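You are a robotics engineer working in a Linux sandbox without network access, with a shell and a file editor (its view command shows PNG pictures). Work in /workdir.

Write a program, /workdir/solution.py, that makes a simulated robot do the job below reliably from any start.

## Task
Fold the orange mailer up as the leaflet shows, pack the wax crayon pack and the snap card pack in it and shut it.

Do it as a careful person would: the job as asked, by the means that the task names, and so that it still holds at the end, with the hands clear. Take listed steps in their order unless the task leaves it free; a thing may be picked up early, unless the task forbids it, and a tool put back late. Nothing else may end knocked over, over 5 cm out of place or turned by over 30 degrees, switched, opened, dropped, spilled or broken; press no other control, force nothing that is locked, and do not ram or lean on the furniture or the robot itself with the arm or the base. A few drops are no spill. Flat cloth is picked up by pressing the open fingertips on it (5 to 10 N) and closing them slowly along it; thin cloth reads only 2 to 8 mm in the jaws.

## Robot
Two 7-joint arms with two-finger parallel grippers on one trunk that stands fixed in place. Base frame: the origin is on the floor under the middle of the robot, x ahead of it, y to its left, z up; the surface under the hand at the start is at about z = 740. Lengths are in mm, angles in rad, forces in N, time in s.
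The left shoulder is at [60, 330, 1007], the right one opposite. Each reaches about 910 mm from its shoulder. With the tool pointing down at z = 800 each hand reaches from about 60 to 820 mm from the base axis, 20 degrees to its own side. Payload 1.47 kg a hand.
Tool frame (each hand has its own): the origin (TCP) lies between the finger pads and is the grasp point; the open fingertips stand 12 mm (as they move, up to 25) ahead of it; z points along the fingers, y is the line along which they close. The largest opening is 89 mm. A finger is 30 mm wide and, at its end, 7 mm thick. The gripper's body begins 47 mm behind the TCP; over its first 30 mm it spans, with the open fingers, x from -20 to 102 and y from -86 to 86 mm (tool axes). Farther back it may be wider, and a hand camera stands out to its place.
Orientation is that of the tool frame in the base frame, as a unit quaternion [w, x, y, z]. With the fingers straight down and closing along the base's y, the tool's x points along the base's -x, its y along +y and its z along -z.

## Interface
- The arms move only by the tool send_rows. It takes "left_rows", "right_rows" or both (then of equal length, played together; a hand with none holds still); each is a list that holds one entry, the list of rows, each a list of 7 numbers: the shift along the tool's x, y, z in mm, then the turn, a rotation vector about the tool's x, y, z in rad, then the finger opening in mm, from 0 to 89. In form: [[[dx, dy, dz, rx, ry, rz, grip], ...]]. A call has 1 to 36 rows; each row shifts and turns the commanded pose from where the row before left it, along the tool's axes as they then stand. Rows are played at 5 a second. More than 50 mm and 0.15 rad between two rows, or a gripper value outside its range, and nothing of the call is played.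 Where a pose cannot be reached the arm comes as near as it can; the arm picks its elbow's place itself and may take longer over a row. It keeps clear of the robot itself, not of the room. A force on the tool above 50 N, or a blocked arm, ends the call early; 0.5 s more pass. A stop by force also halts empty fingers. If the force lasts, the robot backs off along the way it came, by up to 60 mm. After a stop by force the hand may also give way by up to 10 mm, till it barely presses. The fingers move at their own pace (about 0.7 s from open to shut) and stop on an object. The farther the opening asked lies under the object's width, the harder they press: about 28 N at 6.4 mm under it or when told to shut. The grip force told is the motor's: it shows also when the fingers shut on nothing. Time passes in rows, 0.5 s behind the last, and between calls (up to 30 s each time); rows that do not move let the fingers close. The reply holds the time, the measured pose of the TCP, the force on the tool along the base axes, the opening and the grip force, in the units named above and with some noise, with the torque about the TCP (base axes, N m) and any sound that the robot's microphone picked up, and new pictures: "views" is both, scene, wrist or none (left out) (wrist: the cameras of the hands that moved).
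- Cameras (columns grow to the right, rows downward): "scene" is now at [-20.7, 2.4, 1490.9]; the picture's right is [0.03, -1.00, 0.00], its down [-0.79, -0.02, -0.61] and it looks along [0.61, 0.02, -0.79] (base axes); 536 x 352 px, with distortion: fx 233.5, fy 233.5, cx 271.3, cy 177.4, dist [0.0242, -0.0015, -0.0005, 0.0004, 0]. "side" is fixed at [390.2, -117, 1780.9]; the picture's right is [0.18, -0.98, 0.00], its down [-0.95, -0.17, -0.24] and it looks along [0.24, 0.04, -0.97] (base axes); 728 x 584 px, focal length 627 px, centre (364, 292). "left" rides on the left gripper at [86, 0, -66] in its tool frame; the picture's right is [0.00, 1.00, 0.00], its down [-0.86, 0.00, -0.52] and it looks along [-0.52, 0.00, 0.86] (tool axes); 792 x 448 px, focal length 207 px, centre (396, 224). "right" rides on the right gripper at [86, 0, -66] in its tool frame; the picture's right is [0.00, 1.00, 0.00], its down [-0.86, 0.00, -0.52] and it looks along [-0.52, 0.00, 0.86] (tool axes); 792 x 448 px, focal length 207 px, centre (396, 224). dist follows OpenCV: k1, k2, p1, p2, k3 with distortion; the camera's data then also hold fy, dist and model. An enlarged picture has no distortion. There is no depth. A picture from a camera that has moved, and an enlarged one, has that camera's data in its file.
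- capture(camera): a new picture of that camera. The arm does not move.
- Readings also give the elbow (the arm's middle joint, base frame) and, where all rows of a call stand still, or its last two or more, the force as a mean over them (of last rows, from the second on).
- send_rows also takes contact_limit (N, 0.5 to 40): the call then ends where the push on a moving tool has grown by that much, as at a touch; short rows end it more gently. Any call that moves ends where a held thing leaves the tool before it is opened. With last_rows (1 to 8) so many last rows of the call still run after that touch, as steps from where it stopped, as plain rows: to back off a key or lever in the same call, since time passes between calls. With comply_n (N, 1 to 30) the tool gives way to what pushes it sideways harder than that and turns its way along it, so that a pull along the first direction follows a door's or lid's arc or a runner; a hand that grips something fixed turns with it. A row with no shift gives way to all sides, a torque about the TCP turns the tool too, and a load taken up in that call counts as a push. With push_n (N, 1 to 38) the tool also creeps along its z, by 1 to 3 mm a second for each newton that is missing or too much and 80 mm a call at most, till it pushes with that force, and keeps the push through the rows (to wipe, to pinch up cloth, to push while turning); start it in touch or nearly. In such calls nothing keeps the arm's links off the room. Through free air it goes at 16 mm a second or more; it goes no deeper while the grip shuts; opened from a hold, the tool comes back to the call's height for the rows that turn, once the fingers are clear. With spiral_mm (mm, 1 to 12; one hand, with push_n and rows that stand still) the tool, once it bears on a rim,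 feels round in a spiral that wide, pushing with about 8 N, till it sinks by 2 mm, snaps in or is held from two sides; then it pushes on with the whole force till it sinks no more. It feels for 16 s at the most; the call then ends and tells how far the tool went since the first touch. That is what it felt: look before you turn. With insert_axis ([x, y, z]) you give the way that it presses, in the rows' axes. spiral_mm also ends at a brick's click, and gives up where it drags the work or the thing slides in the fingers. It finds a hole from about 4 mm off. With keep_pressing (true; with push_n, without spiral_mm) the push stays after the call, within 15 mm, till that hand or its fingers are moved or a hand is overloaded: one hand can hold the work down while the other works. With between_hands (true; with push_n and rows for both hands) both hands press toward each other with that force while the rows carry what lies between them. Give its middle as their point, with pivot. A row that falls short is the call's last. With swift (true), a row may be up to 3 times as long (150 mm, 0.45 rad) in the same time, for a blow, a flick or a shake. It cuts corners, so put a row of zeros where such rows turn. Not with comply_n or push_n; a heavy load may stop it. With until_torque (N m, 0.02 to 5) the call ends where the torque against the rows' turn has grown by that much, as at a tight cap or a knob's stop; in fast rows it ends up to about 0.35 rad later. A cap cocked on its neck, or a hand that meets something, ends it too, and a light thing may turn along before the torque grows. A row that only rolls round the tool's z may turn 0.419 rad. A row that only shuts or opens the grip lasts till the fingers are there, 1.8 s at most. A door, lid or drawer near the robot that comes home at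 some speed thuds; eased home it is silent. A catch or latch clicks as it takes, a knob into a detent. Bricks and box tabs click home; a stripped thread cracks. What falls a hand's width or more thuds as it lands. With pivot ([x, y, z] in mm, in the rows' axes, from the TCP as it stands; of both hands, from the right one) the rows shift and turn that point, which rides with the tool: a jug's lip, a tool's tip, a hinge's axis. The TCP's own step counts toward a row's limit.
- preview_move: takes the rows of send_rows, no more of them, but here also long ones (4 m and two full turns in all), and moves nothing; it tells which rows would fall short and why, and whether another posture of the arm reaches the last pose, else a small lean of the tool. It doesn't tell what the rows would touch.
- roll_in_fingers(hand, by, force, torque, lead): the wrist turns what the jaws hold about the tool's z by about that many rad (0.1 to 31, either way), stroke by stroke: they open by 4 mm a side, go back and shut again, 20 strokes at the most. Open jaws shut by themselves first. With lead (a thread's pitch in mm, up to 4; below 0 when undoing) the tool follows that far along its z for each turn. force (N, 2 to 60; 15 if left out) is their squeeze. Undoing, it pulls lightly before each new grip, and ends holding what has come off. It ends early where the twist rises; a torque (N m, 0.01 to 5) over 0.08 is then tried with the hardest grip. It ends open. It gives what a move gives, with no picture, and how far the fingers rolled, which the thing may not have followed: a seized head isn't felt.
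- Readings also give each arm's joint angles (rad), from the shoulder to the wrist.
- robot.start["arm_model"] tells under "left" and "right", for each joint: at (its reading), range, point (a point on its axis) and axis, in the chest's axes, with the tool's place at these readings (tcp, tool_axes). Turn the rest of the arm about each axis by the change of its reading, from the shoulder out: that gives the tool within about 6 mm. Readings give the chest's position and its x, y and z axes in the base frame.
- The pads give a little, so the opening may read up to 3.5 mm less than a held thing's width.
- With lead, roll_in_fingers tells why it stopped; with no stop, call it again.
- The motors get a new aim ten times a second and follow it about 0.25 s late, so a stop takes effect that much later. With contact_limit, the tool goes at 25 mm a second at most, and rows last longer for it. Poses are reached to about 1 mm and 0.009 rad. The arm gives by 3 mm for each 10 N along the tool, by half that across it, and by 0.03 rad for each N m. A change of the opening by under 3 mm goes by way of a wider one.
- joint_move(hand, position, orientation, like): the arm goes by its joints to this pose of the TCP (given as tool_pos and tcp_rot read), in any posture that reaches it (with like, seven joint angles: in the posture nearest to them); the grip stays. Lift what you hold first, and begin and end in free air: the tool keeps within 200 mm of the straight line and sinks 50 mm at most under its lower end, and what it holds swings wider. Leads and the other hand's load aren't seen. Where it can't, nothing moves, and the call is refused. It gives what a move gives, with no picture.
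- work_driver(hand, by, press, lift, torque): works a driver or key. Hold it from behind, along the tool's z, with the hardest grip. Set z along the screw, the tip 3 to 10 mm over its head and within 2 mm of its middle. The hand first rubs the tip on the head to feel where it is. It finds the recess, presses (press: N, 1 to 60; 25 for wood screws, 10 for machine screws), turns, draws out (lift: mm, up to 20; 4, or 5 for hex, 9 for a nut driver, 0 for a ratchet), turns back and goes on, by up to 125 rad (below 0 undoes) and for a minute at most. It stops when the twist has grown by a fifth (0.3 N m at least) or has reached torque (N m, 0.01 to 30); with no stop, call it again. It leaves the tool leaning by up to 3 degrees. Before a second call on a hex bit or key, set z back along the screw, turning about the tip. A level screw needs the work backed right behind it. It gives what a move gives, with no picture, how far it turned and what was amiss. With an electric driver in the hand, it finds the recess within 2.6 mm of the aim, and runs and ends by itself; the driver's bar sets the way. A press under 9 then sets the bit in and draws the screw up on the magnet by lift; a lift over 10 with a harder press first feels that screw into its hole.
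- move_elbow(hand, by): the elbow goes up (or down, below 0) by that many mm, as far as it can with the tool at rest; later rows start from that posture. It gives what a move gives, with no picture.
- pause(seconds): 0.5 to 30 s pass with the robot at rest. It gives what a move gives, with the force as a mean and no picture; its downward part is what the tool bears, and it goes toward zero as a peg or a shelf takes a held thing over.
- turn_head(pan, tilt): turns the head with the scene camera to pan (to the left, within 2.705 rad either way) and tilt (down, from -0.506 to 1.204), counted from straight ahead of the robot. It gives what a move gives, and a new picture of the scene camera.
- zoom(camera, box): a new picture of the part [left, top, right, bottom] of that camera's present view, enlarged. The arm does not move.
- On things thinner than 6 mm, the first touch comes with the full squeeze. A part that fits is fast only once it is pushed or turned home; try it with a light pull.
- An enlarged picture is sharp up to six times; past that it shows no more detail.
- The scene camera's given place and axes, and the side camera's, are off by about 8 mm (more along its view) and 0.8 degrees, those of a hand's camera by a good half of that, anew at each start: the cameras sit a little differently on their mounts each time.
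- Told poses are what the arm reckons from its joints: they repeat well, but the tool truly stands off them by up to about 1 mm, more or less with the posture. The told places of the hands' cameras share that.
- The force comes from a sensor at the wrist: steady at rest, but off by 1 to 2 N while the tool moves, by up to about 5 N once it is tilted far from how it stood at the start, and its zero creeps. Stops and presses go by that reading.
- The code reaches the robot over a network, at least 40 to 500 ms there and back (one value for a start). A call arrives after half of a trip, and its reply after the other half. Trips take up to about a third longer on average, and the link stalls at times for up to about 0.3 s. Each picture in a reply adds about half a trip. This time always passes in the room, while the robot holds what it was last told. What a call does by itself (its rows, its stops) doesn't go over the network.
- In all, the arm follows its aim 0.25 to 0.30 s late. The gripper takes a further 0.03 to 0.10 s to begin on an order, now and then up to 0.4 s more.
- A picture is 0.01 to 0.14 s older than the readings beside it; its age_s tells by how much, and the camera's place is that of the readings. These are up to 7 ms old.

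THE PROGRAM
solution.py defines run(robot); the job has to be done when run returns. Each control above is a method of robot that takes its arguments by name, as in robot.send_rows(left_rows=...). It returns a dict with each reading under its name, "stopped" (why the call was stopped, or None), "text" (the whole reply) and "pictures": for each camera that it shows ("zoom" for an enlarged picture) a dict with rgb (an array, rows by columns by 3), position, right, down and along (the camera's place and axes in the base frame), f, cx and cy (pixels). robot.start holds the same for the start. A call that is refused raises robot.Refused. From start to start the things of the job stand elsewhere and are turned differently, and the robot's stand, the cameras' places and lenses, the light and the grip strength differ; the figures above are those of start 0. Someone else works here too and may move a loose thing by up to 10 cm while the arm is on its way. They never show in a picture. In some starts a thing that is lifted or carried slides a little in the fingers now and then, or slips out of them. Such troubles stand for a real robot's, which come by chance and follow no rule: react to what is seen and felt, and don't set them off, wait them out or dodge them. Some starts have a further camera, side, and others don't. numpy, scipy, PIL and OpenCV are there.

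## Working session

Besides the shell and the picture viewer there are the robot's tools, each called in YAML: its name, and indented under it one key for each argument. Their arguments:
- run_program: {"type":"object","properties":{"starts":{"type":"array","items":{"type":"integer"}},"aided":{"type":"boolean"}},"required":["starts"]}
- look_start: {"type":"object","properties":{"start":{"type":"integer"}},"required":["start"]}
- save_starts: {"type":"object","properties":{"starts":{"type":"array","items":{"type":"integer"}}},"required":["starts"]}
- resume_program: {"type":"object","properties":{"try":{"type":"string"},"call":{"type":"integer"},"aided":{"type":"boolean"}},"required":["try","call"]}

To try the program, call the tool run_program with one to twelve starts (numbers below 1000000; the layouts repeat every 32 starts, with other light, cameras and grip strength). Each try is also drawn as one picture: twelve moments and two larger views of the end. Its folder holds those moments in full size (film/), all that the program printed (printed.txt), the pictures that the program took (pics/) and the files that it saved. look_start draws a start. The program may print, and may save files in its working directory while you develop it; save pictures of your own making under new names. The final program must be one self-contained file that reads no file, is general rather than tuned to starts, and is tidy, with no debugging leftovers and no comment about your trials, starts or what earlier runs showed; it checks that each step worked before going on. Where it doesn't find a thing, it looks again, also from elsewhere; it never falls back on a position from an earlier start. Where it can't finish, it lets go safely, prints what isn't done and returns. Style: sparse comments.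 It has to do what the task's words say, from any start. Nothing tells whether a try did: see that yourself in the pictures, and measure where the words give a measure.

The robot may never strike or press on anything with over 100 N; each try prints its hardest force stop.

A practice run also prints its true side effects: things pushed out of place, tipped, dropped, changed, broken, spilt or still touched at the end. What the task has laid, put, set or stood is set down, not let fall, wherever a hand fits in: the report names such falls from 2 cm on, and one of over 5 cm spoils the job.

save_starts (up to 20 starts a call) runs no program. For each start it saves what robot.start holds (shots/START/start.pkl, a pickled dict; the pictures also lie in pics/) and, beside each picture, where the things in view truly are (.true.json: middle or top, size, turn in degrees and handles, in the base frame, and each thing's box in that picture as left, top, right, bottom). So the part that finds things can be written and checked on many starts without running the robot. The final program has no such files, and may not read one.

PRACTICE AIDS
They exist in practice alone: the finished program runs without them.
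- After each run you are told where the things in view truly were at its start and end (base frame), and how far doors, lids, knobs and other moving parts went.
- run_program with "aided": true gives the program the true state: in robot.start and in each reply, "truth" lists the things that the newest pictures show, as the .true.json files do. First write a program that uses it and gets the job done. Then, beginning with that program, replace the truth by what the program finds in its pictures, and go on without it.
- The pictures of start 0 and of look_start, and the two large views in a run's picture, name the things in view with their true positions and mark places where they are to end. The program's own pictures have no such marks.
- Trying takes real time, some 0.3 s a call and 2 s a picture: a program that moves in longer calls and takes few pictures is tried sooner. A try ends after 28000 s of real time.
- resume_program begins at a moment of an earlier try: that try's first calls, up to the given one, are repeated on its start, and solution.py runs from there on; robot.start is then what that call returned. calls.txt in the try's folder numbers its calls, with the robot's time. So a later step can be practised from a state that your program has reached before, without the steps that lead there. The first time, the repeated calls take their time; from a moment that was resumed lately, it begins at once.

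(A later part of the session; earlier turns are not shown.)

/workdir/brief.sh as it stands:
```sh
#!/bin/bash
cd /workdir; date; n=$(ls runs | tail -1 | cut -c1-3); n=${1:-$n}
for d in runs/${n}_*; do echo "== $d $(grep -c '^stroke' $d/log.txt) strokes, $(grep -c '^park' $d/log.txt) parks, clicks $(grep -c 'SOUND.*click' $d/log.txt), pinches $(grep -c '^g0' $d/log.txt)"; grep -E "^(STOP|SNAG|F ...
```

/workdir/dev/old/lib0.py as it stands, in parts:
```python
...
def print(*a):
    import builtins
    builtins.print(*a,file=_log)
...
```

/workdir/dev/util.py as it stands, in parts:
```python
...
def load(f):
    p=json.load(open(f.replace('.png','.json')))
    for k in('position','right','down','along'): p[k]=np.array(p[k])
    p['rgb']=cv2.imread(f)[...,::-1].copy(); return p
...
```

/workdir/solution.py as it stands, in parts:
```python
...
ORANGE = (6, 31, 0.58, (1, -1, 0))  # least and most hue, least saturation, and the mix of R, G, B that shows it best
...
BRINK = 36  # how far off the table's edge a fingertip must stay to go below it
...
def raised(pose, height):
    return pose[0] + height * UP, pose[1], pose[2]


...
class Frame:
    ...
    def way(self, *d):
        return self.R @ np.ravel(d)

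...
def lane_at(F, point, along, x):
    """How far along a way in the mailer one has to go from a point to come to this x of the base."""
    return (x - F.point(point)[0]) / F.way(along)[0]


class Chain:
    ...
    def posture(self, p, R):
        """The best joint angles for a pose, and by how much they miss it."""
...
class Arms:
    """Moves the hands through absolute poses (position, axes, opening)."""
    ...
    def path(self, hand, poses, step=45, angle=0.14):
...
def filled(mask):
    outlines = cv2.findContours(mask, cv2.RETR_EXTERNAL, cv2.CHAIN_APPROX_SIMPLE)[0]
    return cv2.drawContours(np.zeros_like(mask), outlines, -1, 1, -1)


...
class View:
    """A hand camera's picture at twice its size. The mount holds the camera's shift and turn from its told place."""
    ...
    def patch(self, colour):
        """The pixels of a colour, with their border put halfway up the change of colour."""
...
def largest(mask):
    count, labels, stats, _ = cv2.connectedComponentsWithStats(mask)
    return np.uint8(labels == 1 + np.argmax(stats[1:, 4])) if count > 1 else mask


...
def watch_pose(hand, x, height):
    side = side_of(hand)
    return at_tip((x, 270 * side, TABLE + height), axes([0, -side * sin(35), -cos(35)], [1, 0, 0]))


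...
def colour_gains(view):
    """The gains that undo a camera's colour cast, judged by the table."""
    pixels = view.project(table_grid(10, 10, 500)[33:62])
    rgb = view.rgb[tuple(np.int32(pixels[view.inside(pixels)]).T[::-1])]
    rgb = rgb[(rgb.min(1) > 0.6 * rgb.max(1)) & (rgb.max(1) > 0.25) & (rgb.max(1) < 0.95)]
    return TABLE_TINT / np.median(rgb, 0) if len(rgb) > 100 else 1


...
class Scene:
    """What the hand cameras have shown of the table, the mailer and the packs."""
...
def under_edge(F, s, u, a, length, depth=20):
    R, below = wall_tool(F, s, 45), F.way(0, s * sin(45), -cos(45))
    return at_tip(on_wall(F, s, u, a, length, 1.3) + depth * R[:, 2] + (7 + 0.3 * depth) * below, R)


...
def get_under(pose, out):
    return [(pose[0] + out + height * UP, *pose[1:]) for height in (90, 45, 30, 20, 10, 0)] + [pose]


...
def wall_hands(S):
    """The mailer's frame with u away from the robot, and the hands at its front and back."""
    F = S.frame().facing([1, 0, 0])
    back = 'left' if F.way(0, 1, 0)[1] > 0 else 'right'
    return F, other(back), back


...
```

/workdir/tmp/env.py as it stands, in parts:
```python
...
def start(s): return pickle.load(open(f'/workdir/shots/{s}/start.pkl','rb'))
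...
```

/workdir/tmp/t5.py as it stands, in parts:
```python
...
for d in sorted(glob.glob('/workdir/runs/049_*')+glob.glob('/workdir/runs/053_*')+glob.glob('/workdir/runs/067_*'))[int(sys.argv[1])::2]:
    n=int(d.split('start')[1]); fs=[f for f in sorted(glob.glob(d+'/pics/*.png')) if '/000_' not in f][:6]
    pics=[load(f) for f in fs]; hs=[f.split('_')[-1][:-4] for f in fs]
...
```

run_program:
  starts: [33,57,61,101,150,149]
  aided: true

```text
start 33: the program ran to its end; ended at 126 s after 89 calls; force stops 0; side effects: none; picture: runs/071_start33/film.png
truly, at the start (base frame, mm): orange mailer middle [548.0, 23.0, 741.0], turned -62.0 degrees; wax crayon pack middle [678.0, 301.0, 749.0], turned 49.0 degrees; orange mailer inside top [552.0, 25.0, 743.0], turned -62.0 degrees; snap card pack middle [659.0, -326.0, 749.0], turned -93.0 degrees
truly, at the end (base frame, mm): orange mailer middle [438.0, -43.0, 742.0], turned -13.0 degrees; wax crayon pack middle [607.0, 410.0, 749.0], turned 0.0 degrees; orange mailer inside top [438.0, -39.0, 743.0], turned -13.0 degrees; snap card pack middle [605.0, -411.0, 749.0], turned -180.0 degrees; orange mailer tuck flap middle [495.0, 208.0, 741.0], turned to 0.0 degrees (shut 90.0, open 0.0); orange mailer right front ear middle [530.0, -153.0, 742.0], turned to -0.0 degrees (shut 90.0, open 0.0); orange mailer lid middle [477.0, 127.0, 742.0], turned to 0.0 degrees (shut 90.0, open 0.0); orange mailer left lid wing middle [374.0, 151.0, 742.0], turned to 0.0 degrees (shut 90.0, open 0.0); orange mailer front wall middle [418.0, -128.0, 742.0], turned to 0.0 degrees (shut 90.0, open 0.0); orange mailer right lid wing middle [579.0, 104.0, 742.0], turned to 0.0 degrees (shut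 90.0, open 0.0); orange mailer right outer wall middle [559.0, -71.0, 742.0], turned to -0.0 degrees (shut 90.0, open 0.0); orange mailer back wall middle [457.0, 43.0, 742.0], turned to -0.0 degrees (shut 90.0, open 0.0); orange mailer right wall top middle [593.0, -79.0, 742.0], turned to 0.0 degrees (shut 90.0, open 0.0); orange mailer left front ear middle [306.0, -101.0, 742.0], turned to 0.0 degrees (shut 90.0, open 0.0); orange mailer left back ear middle [345.0, 68.0, 742.0], turned to 0.2 degrees (shut 90.0, open 0.0); orange mailer right inner wall middle [627.0, -86.0, 742.0], turned to 0.0 degrees (shut 90.0, open 0.0)
truly, parts that move: orange mailer left inner wall turns from 90 (shut) to 0 (open) degrees: 0 at the start, 0 to 0 on the way, 0 at the end; orange mailer left wall top turns from 90 (shut) to 0 (open) degrees: 0 at the start, 0 to 0 on the way, 0 at the end; orange mailer left outer wall turns from 90 (shut) to 0 (open) degrees: -0 at the start, -0.5 to -0 on the way, -0.5 at the end; orange mailer left front ear turns from 90 (shut) to 0 (open) degrees: -0 at the start, -0 to -0 on the way, 0 at the end; orange mailer right front ear turns from 90 (shut) to 0 (open) degrees: -0 at the start, -0 to -0 on the way, -0 at the end; orange mailer left back ear turns from 90 (shut) to 0 (open) degrees: 0 at the start, 0 to 0.2 on the way, 0.2 at the end; orange mailer front wall turns from 90 (shut) to 0 (open) degrees: 0 at the start, 0 to 0 on the way, 0 at the end; orange mailer left lid wing turns from 90 (shut) to 0 (open) degrees: 0 at the start, 0 to 0 on the way, 0 at the end
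fold up the front wall: it found no way there; nothing moved
fold up the front wall: it found no way there; nothing moved
fold up the front wall: it found no way there; nothing moved
fold up the front wall: it found no way there; nothing moved
Stopped: failed to fold up the front wall. Not done: fold up the walls, fold in the ears, roll in the side walls, pack both packs, shut the lid.

start 57: the program ran to its end; ended at 553 s after 332 calls; force stops 0; side effects: none; picture: runs/071_start57/film.png
truly, at the start (base frame, mm): orange mailer middle [545.0, 34.0, 741.0], turned -88.0 degrees; wax crayon pack middle [612.0, 443.0, 749.0], turned 1.0 degrees; orange mailer inside top [549.0, 34.0, 743.0], turned -88.0 degrees; snap card pack middle [604.0, -292.0, 749.0], turned -69.0 degrees; orange mailer right front ear middle [463.0, -85.0, 741.0], turned to -0.0 degrees (shut 90.0, open 0.0); orange mailer right outer wall middle [550.0, -91.0, 741.0], turned to -0.0 degrees (shut 90.0, open 0.0); orange mailer right wall top middle [552.0, -126.0, 741.0], turned to 0.0 degrees (shut 90.0, open 0.0); orange mailer right inner wall middle [553.0, -160.0, 741.0], turned to 0.0 degrees (shut 90.0, open 0.0); orange mailer left inner wall middle [537.0, 228.0, 741.0], turned to 0.0 degrees (shut 90.0, open 0.0); orange mailer front wall middle [457.0, 30.0, 741.0], turned to 0.0 degrees (shut 90.0, open 0.0); orange mailer left front ear middle [454.0, 145.0, 741.0], turned to -0.0 degrees (shut 90.0, open 0.0); orange mailer left wall top middle [538.0, 193.0, 741.0], turned to 0.0 degrees (shut 90.0, open 0.0); orange mailer left outer wall middle [540.0, 159.0, 741.0], turned to -0.0 degrees (shut 90.0, open 0.0); orange mailer right back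 ear middle [636.0, -77.0, 741.0], turned to 0.0 degrees (shut 90.0, open 0.0); orange mailer left back ear middle [627.0, 152.0, 741.0], turned to 0.0 degrees (shut 90.0, open 0.0); orange mailer back wall middle [633.0, 37.0, 741.0], turned to -0.0 degrees (shut 90.0, open 0.0)
truly, at the end (base frame, mm): orange mailer middle [484.0, 2.0, 741.0], turned -88.0 degrees; wax crayon pack middle [479.0, 2.0, 771.0], turned -88.0 degrees; orange mailer inside top [488.0, 2.0, 743.0], turned -88.0 degrees; snap card pack middle [481.0, 1.0, 752.0], turned 2.0 degrees; orange mailer left wall top middle [481.0, 92.0, 805.0], turned to 90.1 degrees (shut 90.0, open 0.0); orange mailer right wall top middle [487.0, -88.0, 804.0], turned to 91.0 degrees (shut 90.0, open 0.0); orange mailer left outer wall middle [481.0, 95.0, 773.0], turned to 89.6 degrees (shut 90.0, open 0.0); orange mailer right outer wall middle [487.0, -92.0, 773.0], turned to 89.6 degrees (shut 90.0, open 0.0); orange mailer left back ear middle [512.0, 93.0, 771.0], turned to 89.5 degrees (shut 90.0, open 0.0); orange mailer left lid wing middle [482.0, 84.0, 779.0], turned to 89.0 degrees (shut 90.0, open 0.0); orange mailer left inner wall middle [482.0, 88.0, 774.0], turned to 89.2 degrees (shut 90.0, open 0.0); orange mailer right lid wing middle [487.0, -80.0, 779.0], turned to 89.0 degrees (shut 90.0, open 0.0); orange mailer right back ear middle [517.0, -87.0, 771.0], turned to 89.5 degrees (shut 90.0, open 0.0); orange mailer right inner wall middle [486.0, -84.0, 773.0], turned to 88.3 degrees (shut 90.0, open 0.0); orange mailer right front ear middle [455.0, -89.0, 772.0], turned to 89.5 degrees (shut 90.0, open 0.0); orange mailer left front ear middle [450.0, 91.0, 772.0], turned to 89.5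 degrees (shut 90.0, open 0.0)
truly, parts that move: orange mailer right front ear turns from 90 (shut) to 0 (open) degrees: -0 at the start, -48.1 to 161.7 on the way, 89.5 at the end; orange mailer right outer wall turns from 90 (shut) to 0 (open) degrees: -0 at the start, -0 to 90.4 on the way, 89.6 at the end; orange mailer right wall top turns from 90 (shut) to 0 (open) degrees: 0 at the start, 0 to 99.2 on the way, 91 at the end; orange mailer right inner wall turns from 90 (shut) to 0 (open) degrees: 0 at the start, 0 to 109.4 on the way, 88.3 at the end; orange mailer left inner wall turns from 90 (shut) to 0 (open) degrees: 0 at the start, 0 to 108.3 on the way, 89.2 at the end; orange mailer front wall turns from 90 (shut) to 0 (open) degrees: 0 at the start, 0 to 151.9 on the way, 89.1 at the end; orange mailer left front ear turns from 90 (shut) to 0 (open) degrees: -0 at the start, -48.1 to 158.4 on the way, 89.5 at the end; orange mailer left wall top turns from 90 (shut) to 0 (open) degrees: 0 at the start, 0 to 99.3 on the way, 90.1 at the end
The mailer is folded, packed and shut.

start 61: the program ran to its end; ended at 685 s after 374 calls; force stops 0; side effects: none; picture: runs/071_start61/film.png
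truly, at the start (base frame, mm): orange mailer middle [601.0, 84.0, 741.0], turned 116.0 degrees; wax crayon pack middle [588.0, 368.0, 749.0], turned 12.0 degrees; orange mailer inside top [597.0, 83.0, 743.0], turned 116.0 degrees; snap card pack middle [537.0, -213.0, 749.0], turned 2.0 degrees; orange mailer left lid wing middle [490.0, -87.0, 741.0], turned to 0.0 degrees (shut 90.0, open 0.0); orange mailer tuck flap middle [370.0, -28.0, 741.0], turned to -0.0 degrees (shut 90.0, open 0.0); orange mailer lid middle [444.0, 8.0, 741.0], turned to -0.0 degrees (shut 90.0, open 0.0); orange mailer left back ear middle [573.0, -57.0, 741.0], turned to 0.0 degrees (shut 90.0, open 0.0); orange mailer back wall middle [522.0, 46.0, 741.0], turned to -0.0 degrees (shut 90.0, open 0.0); orange mailer right inner wall middle [516.0, 259.0, 741.0], turned to 0.0 degrees (shut 90.0, open 0.0); orange mailer right lid wing middle [398.0, 102.0, 741.0], turned to 0.0 degrees (shut 90.0, open 0.0); orange mailer left outer wall middle [656.0, -28.0, 741.0], turned to -0.0 degrees (shut 90.0, open 0.0); orange mailer left wall top middle [671.0, -59.0, 741.0], turned to 0.0 degrees (shut 90.0, open 0.0); orange mailer right wall top middle [531.0, 228.0, 741.0], turned to 0.0 degrees (shut 90.0, open 0.0); orange mailer left inner wall middle [686.0, -90.0, 741.0], turned to 0.0 degrees (shut 90.0, open 0.0); orange mailer right outer wall middle [546.0, 197.0, 741.0], turned to -0.0 degrees (shut 90.0, open 0.0)
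truly, at the end (base frame, mm): orange mailer middle [486.0, 3.0, 741.0], turned -88.0 degrees; wax crayon pack middle [484.0, 3.0, 771.0], turned -88.0 degrees; orange mailer inside top [490.0, 3.0, 743.0], turned -88.0 degrees; orange mailer left wall top middle [482.0, 93.0, 804.0], turned to 90.6 degrees (shut 90.0, open 0.0); orange mailer right wall top middle [489.0, -88.0, 804.0], turned to 93.1 degrees (shut 90.0, open 0.0); orange mailer left outer wall middle [482.0, 96.0, 773.0], turned to 89.6 degrees (shut 90.0, open 0.0); orange mailer left back ear middle [513.0, 94.0, 771.0], turned to 89.5 degrees (shut 90.0, open 0.0); orange mailer right outer wall middle [489.0, -91.0, 773.0], turned to 89.6 degrees (shut 90.0, open 0.0); orange mailer left lid wing middle [484.0, 85.0, 779.0], turned to 89.0 degrees (shut 90.0, open 0.0); orange mailer left inner wall middle [482.0, 89.0, 773.0], turned to 88.8 degrees (shut 90.0, open 0.0); orange mailer right lid wing middle [489.0, -80.0, 779.0], turned to 89.0 degrees (shut 90.0, open 0.0); orange mailer right back ear middle [520.0, -86.0, 771.0], turned to 89.5 degrees (shut 90.0, open 0.0); orange mailer right inner wall middle [489.0, -84.0, 773.0], turned to 86.3 degrees (shut 90.0, open 0.0); orange mailer left front ear middle [450.0, 91.0, 772.0], turned to 89.5 degrees (shut 90.0, open 0.0); orange mailer right front ear middle [457.0, -89.0, 772.0], turned to 89.5 degrees (shut 90.0, open 0.0); orange mailer lid middle [486.0, 3.0, 802.0], turned to 91.2 degrees (shut 90.0, open 0.0)
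truly, parts that move: orange mailer left lid wing turns from 90 (shut) to 0 (open) degrees: 0 at the start, -0.6 to 93.4 on the way, 89 at the end; orange mailer tuck flap turns from 90 (shut) to 0 (open) degrees: -0 at the start, -0 to 121.9 on the way, 88.4 at the end; orange mailer lid turns from 90 (shut) to 0 (open) degrees: -0 at the start, -94.3 to 91.2 on the way, 91.2 at the end; orange mailer left back ear turns from 90 (shut) to 0 (open) degrees: 0 at the start, -74.2 to 156.4 on the way, 89.5 at the end; orange mailer back wall turns from 90 (shut) to 0 (open) degrees: -0 at the start, -0 to 159.8 on the way, 91.2 at the end; orange mailer right inner wall turns from 90 (shut) to 0 (open) degrees: 0 at the start, 0 to 108.6 on the way, 86.3 at the end; orange mailer right lid wing turns from 90 (shut) to 0 (open) degrees: 0 at the start, -0.3 to 92 on the way, 89 at the end; orange mailer left outer wall turns from 90 (shut) to 0 (open) degrees: -0 at the start, -0 to 90.4 on the way, 89.6 at the end
pack the wax crayon pack: the wax crayon pack isn't in the fingers
shut the lid: the mailer has been moved
The mailer is folded, packed and shut.

start 101: the program ran to its end; ended at 588 s after 351 calls; force stops 0; side effects: none; picture: runs/071_start101/film.png
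truly, at the start (base frame, mm): orange mailer middle [599.0, 115.0, 741.0], turned -113.0 degrees; wax crayon pack middle [598.0, 345.0, 749.0], turned -144.0 degrees; orange mailer inside top [603.0, 113.0, 743.0], turned -113.0 degrees; snap card pack middle [484.0, -333.0, 749.0], turned 54.0 degrees; orange mailer right inner wall middle [524.0, -64.0, 741.0], turned to 0.0 degrees (shut 90.0, open 0.0); orange mailer right wall top middle [537.0, -33.0, 741.0], turned to 0.0 degrees (shut 90.0, open 0.0); orange mailer right outer wall middle [551.0, -1.0, 741.0], turned to -0.0 degrees (shut 90.0, open 0.0); orange mailer right front ear middle [475.0, 42.0, 741.0], turned to -0.0 degrees (shut 90.0, open 0.0); orange mailer right back ear middle [635.0, -25.0, 741.0], turned to 0.0 degrees (shut 90.0, open 0.0); orange mailer right lid wing middle [720.0, -50.0, 741.0], turned to 0.0 degrees (shut 90.0, open 0.0); orange mailer front wall middle [518.0, 149.0, 741.0], turned to 0.0 degrees (shut 90.0, open 0.0); orange mailer back wall middle [680.0, 81.0, 741.0], turned to -0.0 degrees (shut 90.0, open 0.0); orange mailer lid middle [760.0, 47.0, 741.0], turned to -0.0 degrees (shut 90.0, open 0.0)
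truly, at the end (base frame, mm): orange mailer middle [484.0, 0.0, 741.0], turned -88.0 degrees; wax crayon pack middle [478.0, 0.0, 771.0], turned 92.0 degrees; orange mailer inside top [488.0, 0.0, 743.0], turned -88.0 degrees; orange mailer right wall top middle [487.0, -91.0, 805.0], turned to 88.7 degrees (shut 90.0, open 0.0); orange mailer left wall top middle [481.0, 90.0, 804.0], turned to 91.8 degrees (shut 90.0, open 0.0); orange mailer right outer wall middle [487.0, -94.0, 773.0], turned to 89.6 degrees (shut 90.0, open 0.0); orange mailer left outer wall middle [481.0, 93.0, 773.0], turned to 89.6 degrees (shut 90.0, open 0.0); orange mailer left back ear middle [512.0, 91.0, 771.0], turned to 89.5 degrees (shut 90.0, open 0.0); orange mailer right lid wing middle [488.0, -83.0, 779.0], turned to 89.0 degrees (shut 90.0, open 0.0); orange mailer right back ear middle [518.0, -89.0, 771.0], turned to 89.5 degrees (shut 90.0, open 0.0); orange mailer left lid wing middle [482.0, 82.0, 779.0], turned to 89.0 degrees (shut 90.0, open 0.0); orange mailer right inner wall middle [487.0, -87.0, 774.0], turned to 90.7 degrees (shut 90.0, open 0.0); orange mailer left inner wall middle [481.0, 86.0, 773.0], turned to 87.5 degrees (shut 90.0, open 0.0); orange mailer right front ear middle [455.0, -92.0, 772.0], turned to 89.5 degrees (shut 90.0, open 0.0); orange mailer left front ear middle [449.0, 89.0, 772.0], turned to 89.5 degrees (shut 90.0, open 0.0); orange mailer lid middle [484.0, 0.0, 802.0], turned to 91.2 degrees (shut 90.0, open 0.0)
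truly, parts that move: orange mailer right inner wall turns from 90 (shut) to 0 (open) degrees: 0 at the start, 0 to 109 on the way, 90.7 at the end; orange mailer right wall top turns from 90 (shut) to 0 (open) degrees: 0 at the start, 0 to 99.4 on the way, 88.7 at the end; orange mailer right outer wall turns from 90 (shut) to 0 (open) degrees: -0 at the start, -0.4 to 90.4 on the way, 89.6 at the end; orange mailer right front ear turns from 90 (shut) to 0 (open) degrees: -0 at the start, -48 to 158.6 on the way, 89.5 at the end; orange mailer right back ear turns from 90 (shut) to 0 (open) degrees: 0 at the start, -72.6 to 155.4 on the way, 89.5 at the end; orange mailer right lid wing turns from 90 (shut) to 0 (open) degrees: 0 at the start, 0 to 92.8 on the way, 89 at the end; orange mailer front wall turns from 90 (shut) to 0 (open) degrees: 0 at the start, 0 to 151.9 on the way, 89.2 at the end; orange mailer back wall turns from 90 (shut) to 0 (open) degrees: -0 at the start, -0 to 159.3 on the way, 91.2 at the end
The mailer is folded, packed and shut.

start 150: the program ran to its end; ended at 602 s after 347 calls; force stops 0; side effects: none; picture: runs/071_start150/film.png
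truly, at the start (base frame, mm): orange mailer middle [596.0, 59.0, 741.0], turned 51.0 degrees; wax crayon pack middle [625.0, 409.0, 749.0], turned 67.0 degrees; orange mailer inside top [593.0, 61.0, 743.0], turned 51.0 degrees; snap card pack middle [450.0, -220.0, 749.0], turned -165.0 degrees; orange mailer right lid wing middle [527.0, 251.0, 741.0], turned to 0.0 degrees (shut 90.0, open 0.0); orange mailer left inner wall middle [474.0, -92.0, 741.0], turned to 0.0 degrees (shut 90.0, open 0.0); orange mailer right back ear middle [602.0, 202.0, 741.0], turned to 0.0 degrees (shut 90.0, open 0.0); orange mailer left wall top middle [495.0, -65.0, 741.0], turned to 0.0 degrees (shut 90.0, open 0.0); orange mailer left outer wall middle [517.0, -38.0, 741.0], turned to -0.0 degrees (shut 90.0, open 0.0); orange mailer left back ear middle [456.0, 24.0, 741.0], turned to 0.0 degrees (shut 90.0, open 0.0); orange mailer tuck flap middle [397.0, 221.0, 741.0], turned to -0.0 degrees (shut 90.0, open 0.0); orange mailer lid middle [461.0, 169.0, 741.0], turned to -0.0 degrees (shut 90.0, open 0.0); orange mailer left front ear middle [591.0, -85.0, 741.0], turned to -0.0 degrees (shut 90.0, open 0.0); orange mailer right inner wall middle [719.0, 209.0, 741.0], turned to 0.0 degrees (shut 90.0, open 0.0); orange mailer right wall top middle [697.0, 182.0, 741.0], turned to 0.0 degrees (shut 90.0, open 0.0); orange mailer right outer wall middle [675.0, 155.0, 741.0], turned to -0.0 degrees (shut 90.0, open 0.0)
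truly, at the end (base frame, mm): orange mailer middle [488.0, 1.0, 741.0], turned -89.0 degrees; wax crayon pack middle [486.0, 1.0, 771.0], turned -89.0 degrees; orange mailer inside top [492.0, 1.0, 743.0], turned -89.0 degrees; snap card pack middle [485.0, -1.0, 752.0], turned -179.0 degrees; orange mailer left wall top middle [486.0, 91.0, 805.0], turned to 90.3 degrees (shut 90.0, open 0.0); orange mailer right wall top middle [490.0, -89.0, 804.0], turned to 91.9 degrees (shut 90.0, open 0.0); orange mailer left outer wall middle [486.0, 94.0, 773.0], turned to 89.6 degrees (shut 90.0, open 0.0); orange mailer right outer wall middle [490.0, -93.0, 773.0], turned to 89.6 degrees (shut 90.0, open 0.0); orange mailer left back ear middle [517.0, 92.0, 771.0], turned to 89.5 degrees (shut 90.0, open 0.0); orange mailer left lid wing middle [487.0, 83.0, 779.0], turned to 89.0 degrees (shut 90.0, open 0.0); orange mailer right back ear middle [520.0, -89.0, 771.0], turned to 89.5 degrees (shut 90.0, open 0.0); orange mailer right lid wing middle [490.0, -81.0, 779.0], turned to 89.0 degrees (shut 90.0, open 0.0); orange mailer left inner wall middle [486.0, 87.0, 773.0], turned to 89.0 degrees (shut 90.0, open 0.0); orange mailer right inner wall middle [490.0, -85.0, 773.0], turned to 87.4 degrees (shut 90.0, open 0.0); orange mailer right front ear middle [458.0, -90.0, 772.0], turned to 89.5 degrees (shut 90.0, open 0.0); orange mailer left front ear middle [454.0, 90.0, 772.0], turned to 89.5 degrees (shut 90.0, open 0.0)
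truly, parts that move: orange mailer right lid wing turns from 90 (shut) to 0 (open) degrees: 0 at the start, -0.7 to 93.1 on the way, 89 at the end; orange mailer left inner wall turns from 90 (shut) to 0 (open) degrees: 0 at the start, 0 to 108.4 on the way, 89 at the end; orange mailer right back ear turns from 90 (shut) to 0 (open) degrees: 0 at the start, -73.3 to 157.9 on the way, 89.5 at the end; orange mailer left wall top turns from 90 (shut) to 0 (open) degrees: 0 at the start, 0 to 99.3 on the way, 90.3 at the end; orange mailer left outer wall turns from 90 (shut) to 0 (open) degrees: -0 at the start, -0.4 to 90.4 on the way, 89.6 at the end; orange mailer left back ear turns from 90 (shut) to 0 (open) degrees: 0 at the start, -73.3 to 155.9 on the way, 89.5 at the end; orange mailer tuck flap turns from 90 (shut) to 0 (open) degrees: -0 at the start, -0 to 123 on the way, 88.4 at the end; orange mailer lid turns from 90 (shut) to 0 (open) degrees: -0 at the start, -93.9 to 91.2 on the way, 91.2 at the end
The mailer is folded, packed and shut.

start 149: the program ran to its end; ended at 639 s after 351 calls; force stops 0; side effects: none; picture: runs/071_start149/film.png
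truly, at the start (base frame, mm): orange mailer middle [663.0, 182.0, 741.0], turned 109.0 degrees; wax crayon pack middle [510.0, 526.0, 749.0], turned -161.0 degrees; orange mailer inside top [659.0, 180.0, 743.0], turned 109.0 degrees; snap card pack middle [584.0, -147.0, 749.0], turned -88.0 degrees; orange mailer left lid wing middle [532.0, 25.0, 741.0], turned to 0.0 degrees (shut 90.0, open 0.0); orange mailer right inner wall middle [600.0, 365.0, 741.0], turned to 0.0 degrees (shut 90.0, open 0.0); orange mailer right back ear middle [544.0, 262.0, 741.0], turned to 0.0 degrees (shut 90.0, open 0.0); orange mailer right wall top middle [611.0, 333.0, 741.0], turned to 0.0 degrees (shut 90.0, open 0.0); orange mailer right lid wing middle [463.0, 224.0, 741.0], turned to 0.0 degrees (shut 90.0, open 0.0); orange mailer right outer wall middle [622.0, 300.0, 741.0], turned to -0.0 degrees (shut 90.0, open 0.0); orange mailer left back ear middle [619.0, 45.0, 741.0], turned to 0.0 degrees (shut 90.0, open 0.0); orange mailer tuck flap middle [420.0, 98.0, 741.0], turned to -0.0 degrees (shut 90.0, open 0.0); orange mailer left inner wall middle [726.0, -2.0, 741.0], turned to 0.0 degrees (shut 90.0, open 0.0); orange mailer lid middle [498.0, 125.0, 741.0], turned to -0.0 degrees (shut 90.0, open 0.0); orange mailer left wall top middle [715.0, 31.0, 741.0], turned to 0.0 degrees (shut 90.0, open 0.0); orange mailer right front ear middle [708.0, 319.0, 741.0], turned to -0.0 degrees (shut 90.0, open 0.0)
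truly, at the end (base frame, mm): orange mailer middle [484.0, 1.0, 741.0], turned -89.0 degrees; wax crayon pack middle [479.0, 0.0, 771.0], turned 92.0 degrees; orange mailer inside top [488.0, 2.0, 743.0], turned -89.0 degrees; snap card pack middle [481.0, 0.0, 752.0], turned -178.0 degrees; orange mailer left wall top middle [482.0, 92.0, 804.0], turned to 93.1 degrees (shut 90.0, open 0.0); orange mailer right wall top middle [486.0, -89.0, 805.0], turned to 90.0 degrees (shut 90.0, open 0.0); orange mailer left outer wall middle [481.0, 95.0, 773.0], turned to 89.6 degrees (shut 90.0, open 0.0); orange mailer left back ear middle [512.0, 92.0, 771.0], turned to 89.5 degrees (shut 90.0, open 0.0); orange mailer right outer wall middle [486.0, -92.0, 773.0], turned to 89.6 degrees (shut 90.0, open 0.0); orange mailer left lid wing middle [483.0, 84.0, 779.0], turned to 89.0 degrees (shut 90.0, open 0.0); orange mailer left inner wall middle [482.0, 88.0, 773.0], turned to 86.2 degrees (shut 90.0, open 0.0); orange mailer right back ear middle [517.0, -88.0, 771.0], turned to 89.5 degrees (shut 90.0, open 0.0); orange mailer right lid wing middle [487.0, -81.0, 779.0], turned to 89.0 degrees (shut 90.0, open 0.0); orange mailer right inner wall middle [486.0, -85.0, 774.0], turned to 89.4 degrees (shut 90.0, open 0.0); orange mailer left front ear middle [450.0, 91.0, 772.0], turned to 89.5 degrees (shut 90.0, open 0.0); orange mailer right front ear middle [454.0, -89.0, 772.0], turned to 89.5 degrees (shut 90.0, open 0.0)
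truly, parts that move: orange mailer left lid wing turns from 90 (shut) to 0 (open) degrees: 0 at the start, -0.6 to 92.2 on the way, 89 at the end; orange mailer right inner wall turns from 90 (shut) to 0 (open) degrees: 0 at the start, 0 to 109 on the way, 89.4 at the end; orange mailer right back ear turns from 90 (shut) to 0 (open) degrees: 0 at the start, -71.4 to 155.8 on the way, 89.5 at the end; orange mailer right wall top turns from 90 (shut) to 0 (open) degrees: 0 at the start, 0 to 99.4 on the way, 90 at the end; orange mailer right lid wing turns from 90 (shut) to 0 (open) degrees: 0 at the start, -0.3 to 93.2 on the way, 89 at the end; orange mailer right outer wall turns from 90 (shut) to 0 (open) degrees: -0 at the start, -0.7 to 90.4 on the way, 89.6 at the end; orange mailer left back ear turns from 90 (shut) to 0 (open) degrees: 0 at the start, -71.4 to 154.5 on the way, 89.5 at the end; orange mailer tuck flap turns from 90 (shut) to 0 (open) degrees: -0 at the start, -0 to 123.4 on the way, 88.3 at the end
The mailer is folded, packed and shut.
```

```bash
cd /workdir; ./brief.sh 071; tail -n +14 runs/071_start33/log.txt | cut -c1-220; sed -n 48,66p runs/071_start33/calls.txt; tail -40 runs/071_start61/log.txt | cut -c1-200
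```

```text
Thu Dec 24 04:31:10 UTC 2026
== runs/071_start101 1 strokes, 2 parks, clicks 2, pinches 2
DONE
== runs/071_start149 2 strokes, 1 parks, clicks 2, pinches 3
DONE
== runs/071_start150 2 strokes, 1 parks, clicks 2, pinches 2
DONE
== runs/071_start33 1 strokes, 2 parks, clicks 0, pinches 0
SNAG fold up the front wall it found no way there; nothing moved
SNAG fold up the front wall it found no way there; nothing moved
SNAG fold up the front wall it found no way there; nothing moved
SNAG fold up the front wall it found no way there; nothing moved
FAILED failed to fold up the front wall
== runs/071_start57 1 strokes, 1 parks, clicks 2, pinches 2
DONE
== runs/071_start61 2 strokes, 1 parks, clicks 2, pinches 2
SNAG pack the wax crayon pack the wax crayon pack isn't in the fingers
SNAG shut the lid the mailer has been moved
DONE
 pack wax [676.6 301. 48.3] 0.000 err [-1.4 0. -0.7] z749 t0
 pack wax [676.7 301.3 48.6] 0.000 err [-1.3 0.3 -0.4] z749 t0
grasp c35 L[-184 246 4] F[0 0 0] o52.1 | 548,23,741 y-62 t0 | 
 look [547.6 22.1 298.3] 0.000 err [-0.4 -0.9 0.3] 
MARK move the wax crayon pack aside call 43 t=63 548,23,741 y-62 t0 | 
 pack wax [606.1 409.3 -1.4] 0.000 err [-0.9 -0.7 -1.4] z749 t0
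stroke 28 [(-149.5, 74.5), (149.5, -74.5)] 0 0
 glance [0.6 1. 0.3] 0.001
down c50 L[-158 82 0] F[-1 -1 4] R[157 -82 -1] F[0 0 2] | 548,23,741 y-62 t0 | 
moved [438. -42.5] -12 c52 L[-149 74 -3] F[0 0 0] R[151 -75 0] F[3 0 5] e3 | 441,-43,742 y-13 t0 | 
 look [436.1 -44.1 -13. ] 0.000 err [-1.9 -1.1 -0. ] 
MARK slide the mailer into place call 57 t=96 438,-43,742 y-13 t0 | 
SNAG fold up the front wall it found no way there; nothing moved
 look [436.1 -44.3 -13. ] 0.000 err [-1.9 -1.3 -0. ] 
MARK fold up the front wall call 64 t=103 438,-43,742 y-13 t0 | 
SNAG fold up the front wall it found no way there; nothing moved
 look [436.4 -44.2 -13. ] 0.000 err [-1.6 -1.2 -0. ] 
MARK fold up the front wall call 71 t=110 438,-43,742 y-13 t0 | 
SNAG fold up the front wall it found no way there; nothing moved
 look [436.2 -44.2 -13. ] 0.000 err [-1.8 -1.2 -0. ] 
MARK fold up the front wall call 78 t=118 438,-43,742 y-13 t0 | 
SNAG fold up the front wall it found no way there; nothing moved
 look [436.2 -44.2 -13. ] 0.000 err [-1.8 -1.2 -0. ] 
MARK fold up the front wall call 85 t=125 438,-43,742 y-13 t0 | 
FAILED failed to fold up the front wall
48 70.8 s capture
49 71.1 s capture
50 73.7 s send_rows
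51 75.2 s send_rows
52 88.7 s send_rows
53 90.2 s send_rows
54 93.9 s joint_move
55 95.7 s joint_move
56 95.8 s capture
57 96.1 s capture
58 98.1 s joint_move
59 99.9 s send_rows
60 100.8 s send_rows
61 102.2 s joint_move
62 103.1 s joint_move
63 103.2 s capture
64 103.5 s capture
65 105.5 s joint_move
66 107.4 s send_rows
 slide [-0.9 -2.5 -0. ] 0.000 [-1.5 -0.6]
 glance [-0.6 1.5 0. ] 0.000
 slide [-3.3 -2.7 1. ] 0.000 [-2.2 -0.4]
STOP 288 stopped in row 8 (left hand): the held thing left the tool; the commanded pose is now the measured one
SNAG pack the wax crayon pack the wax crayon pack isn't in the fingers
 look [482.2 1.3 -89.9] 0.000 err [1.2 1.3 0.1] 
MARK pack the wax crayon pack call 294 t=546 481,0,741 y-90 t0 | 
 packed? wax crayon pack [-208.3 13.4] [-191.4 9.2]
 pack wax [481.1 199.4 90.1] 0.000 err [-2.9 -0.6 0.1] z749 t0
 pack wax [484.2 203.3 89.8] 0.000 err [0.2 3.3 -0.2] z749 t0
 pack wax [484.1 200.8 89.8] 0.000 err [0.1 0.8 -0.2] z749 t0
grasp c302 L[-200 3 4] F[0 0 0] o52.1 | 481,0,741 y-90 t0 | 
 slide [-0.2 -2. -0.1] 0.000 [0.9 -0.4]
 glance [-0.6 1.4 -0. ] 0.000
 slide [0.1 -2.4 -0.1] 0.000 [1.5 -0.7]
 slide [0.3 -2.1 -0.3] 0.000 [1.9 0. ]
put c312 L[-1 2 27] F[0 0 0] o59.1 | 481,0,741 y-90 t0 | 
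 look [482.3 1.3 -89.9] 0.000 err [1.3 1.3 0.1] 
MARK pack the wax crayon pack call 318 t=576 481,0,741 y-90 t0 | 
 packed? wax crayon pack [6.9 0.8] [-8. -0.1]
 glance [0. 0. 0.] 1.007
SNAG shut the lid the mailer has been moved
 look [482.6 1.2 -89.9] 0.000 err [1.6 1.2 0.1] 
MARK shut the lid call 331 t=594 481,0,741 y-90 t0 | 
pinch c335 L[-103 103 106] F[1 2 0] o3.1 R[104 103 105] F[1 -1 1] o2.8 | 482,0,742 y-90 t0 | RW=-0
upright c342 L[-111 57 129] F[0 1 -1] o2.8 R[111 57 129] F[1 0 0] o2.8 | 483,0,742 y-90 t0 | lid=0
folded c343 L[-81 28 129] F[-2 1 0] o2.8 R[81 28 129] F[3 0 0] o2.8 | 483,2,742 y-91 t0 | LW=93 RW=92
lowered c344 L[-82 -11 86] F[0 2 -1] o2.8 R[82 -10 88] F[4 1 2] e2 o2.8 | 483,1,742 y-90 t0 | LW=90
held c353 L[42 74 53] F[0 2 2] R[213 -51 177] F[1 0 0] o36.0 | 483,2,741 y-90 t0 | RW=88 lid=49
pinch c356 L[42 74 53] F[1 2 2] R[60 -57 161] F[0 -1 0] o2.8 | 481,2,741 y-90 t0 | 
over c361 L[42 74 52] F[0 2 1] R[48 -72 155] F[1 0 0] | 481,2,741 y-90 t0 | TF=50
f128 c362 L[42 75 52] F[0 5 -1] R[48 -47 103] F[1 -4 1] | 485,3,741 y-88 t0 | TF=122
k1 c363 L[44 77 49] F[0 3 4] e4 R[48 -52 97] F[1 -2 1] | 485,3,741 y-88 t0 | TF=116 lid=53
k2 c364 L[46 78 44] F[-1 2 8] e6 R[48 -56 92] F[1 -3 -1] | 485,3,741 y-88 t0 | TF=112 lid=56
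k3 c365 L[49 79 38] F[-2 1 9] e8 R[48 -61 88] F[1 -2 -1] | 486,3,741 y-88 t0 | TF=105 lid=63
free c367 L[-11 108 150] F[1 1 -2] R[178 -82 108] F[1 0 0] | 486,3,741 y-88 t0 | 
top c369 L[-1 -35 62] F[0 0 2] R[-178 -82 108] F[-1 0 0] | 486,3,741 y-88 t0 | TF=88 lid=91
 look [485.4 3.5 -87.8] 0.000 err [-0.6 0.5 0.2] 
MARK shut the lid call 374 t=684 486,3,741 y-88 t0 | 
DONE
```

```bash
cd /workdir && cat > tmp/t6.py <<'P'
import sys,pickle,numpy as np,os,json,glob
sys.path.insert(0,'/workdir'); sys.path.insert(0,'/workdir/dev'); os.chdir('/workdir/tmp')
from solution import *
np.set_printoptions(precision=2,suppress=True,linewidth=200)
st0=pickle.load(open('/workdir/shots/1/start.pkl','rb'))
class R: start=st0
A=Arms(R); S=Scene(A)
for vals,edge in (([436.1,-44.1,-13],359),([439,-40,-12],360),([440,-37,-11],360),([441,-44,-13],362),([437,-44,-13],358)):
    S.values=np.r_[vals,np.zeros(16)]; S.edge=edge
    F,front,back=wall_hands(S); lane = lane_at(F, (0, -119, 0), (1, 0, 0), S.edge - BRINK)
    p,Q,_=raised(get_under(under_edge(F, -1, lane, -3, 62), F.way(0, -32, 0))[0],40)
    print(front,lane,p,Q[:,2],A.chains[front].posture(p,Q))
print(A.chains[front].posture(*watch_pose(front,466,280)[:2]), A.chains[front].low, A.chains[front].high)
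P
python3 tmp/t6.py; ls runs/071_start61/pics | tail -16; grep -n "no way" -B3 -A3 runs/071_start33/printed.txt | head -20
```

```text
right -88.60167984749062 [ 313.07 -183.11  860.65] [ 0.16  0.69 -0.71] (array([ 0.38, -0.61, -0.26,  3.05,  1.08,  0.66, -0.51]), np.float64(2.0176234495122222e-06))
right -92.27493757074575 [ 314.83 -180.37  860.65] [ 0.15  0.69 -0.71] (array([ 0.39, -0.58, -0.26,  3.04,  1.09,  0.67, -0.53]), np.float64(1.6511004633454698e-06))
right -95.03987982741636 [ 315.58 -178.99  860.65] [ 0.13  0.69 -0.71] (array([ 0.39, -0.57, -0.27,  3.02,  1.08,  0.68, -0.54]), np.float64(1.4517362519669674e-06))
right -90.55165765229803 [ 316.07 -182.57  860.65] [ 0.16  0.69 -0.71] (array([ 0.38, -0.59, -0.26,  3.04,  1.09,  0.66, -0.52]), np.float64(1.721868504519718e-06))
right -90.55165765229803 [ 312.07 -182.57  860.65] [ 0.16  0.69 -0.71] (array([ 0.38, -0.61, -0.26,  3.06,  1.08,  0.66, -0.51]), np.float64(2.131346530182899e-06))
(array([-0.05, -0.2 , -0.15,  2.12,  0.58,  1.38, -0.36]), np.float64(5.509633544829278e-07)) [-3.05 -2.02 -3.05 -0.05 -3.05 -1.66 -3.05] [3.05 2.06 3.05 3.16 3.05 3.11 3.05]
361_left.json
361_left.png
362_right.json
362_right.png
366_left.json
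366_left.png
367_right.json
367_right.png
374_left.json
374_left.png
375_right.json
375_right.png
420_left.json
420_left.png
421_right.json
421_right.png
1:fold up the front wall: it found no way there; nothing moved
2:fold up the front wall: it found no way there; nothing moved
3:fold up the front wall: it found no way there; nothing moved
4:fold up the front wall: it found no way there; nothing moved
5-Stopped: failed to fold up the front wall. Not done: fold up the walls, fold in the ears, roll in the side walls, pack both packs, shut the lid.
```

```bash
cd /workdir && cat > tmp/t7.py <<'P'
import sys,pickle,numpy as np,os,json,glob
sys.path.insert(0,'/workdir'); sys.path.insert(0,'/workdir/dev'); os.chdir('/workdir/tmp')
from solution import *
from util import load
d='/workdir/runs/071_start61'
fs=[f for f in sorted(glob.glob(d+'/pics/*.png')) if '/000_' not in f]; hs=[f.split('_')[-1][:-4] for f in fs]
G={h:colour_gains(View(load(f),np.zeros(6))) for h,f in zip(hs[:2],fs)}; print(G)
ims=[]
for f,h in list(zip(fs,hs))[-6:-4]:
    v=View(load(f),np.zeros(6),G[h]); m=v.patch(ORANGE)
    im=np.uint8(np.clip(v.rgb[...,::-1]*255,0,255)).copy()
    cv2.drawContours(im,cv2.findContours(m,cv2.RETR_LIST,cv2.CHAIN_APPROX_NONE)[0],-1,(255,0,0),2)
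    cv2.drawContours(im,cv2.findContours(filled(largest(m)),cv2.RETR_LIST,cv2.CHAIN_APPROX_NONE)[0],-1,(0,255,0),2)
    ims.append(cv2.resize(im,None,fx=.5,fy=.5,interpolation=cv2.INTER_AREA)); print(f)
cv2.imwrite('a.png',np.hstack(ims))
P
python3 tmp/t7.py; grep -B14 "1.007" runs/071_start61/log.txt | head -3;  sed -n 319,325p runs/071_start61/calls.txt
```

```text
{'left': array([1. , 1. , 0.9]), 'right': array([0.9, 0.9, 0.9])}
/workdir/runs/071_start61/pics/366_left.png
/workdir/runs/071_start61/pics/367_right.png
MARK pack the wax crayon pack call 294 t=546 481,0,741 y-90 t0 | 
 packed? wax crayon pack [-208.3 13.4] [-191.4 9.2]
 pack wax [481.1 199.4 90.1] 0.000 err [-2.9 -0.6 0.1] z749 t0
319 578.6 s send_rows
320 580.9 s joint_move
321 583.2 s joint_move
322 583.4 s capture
323 583.8 s capture
324 585.8 s send_rows
325 586.8 s send_rows
```

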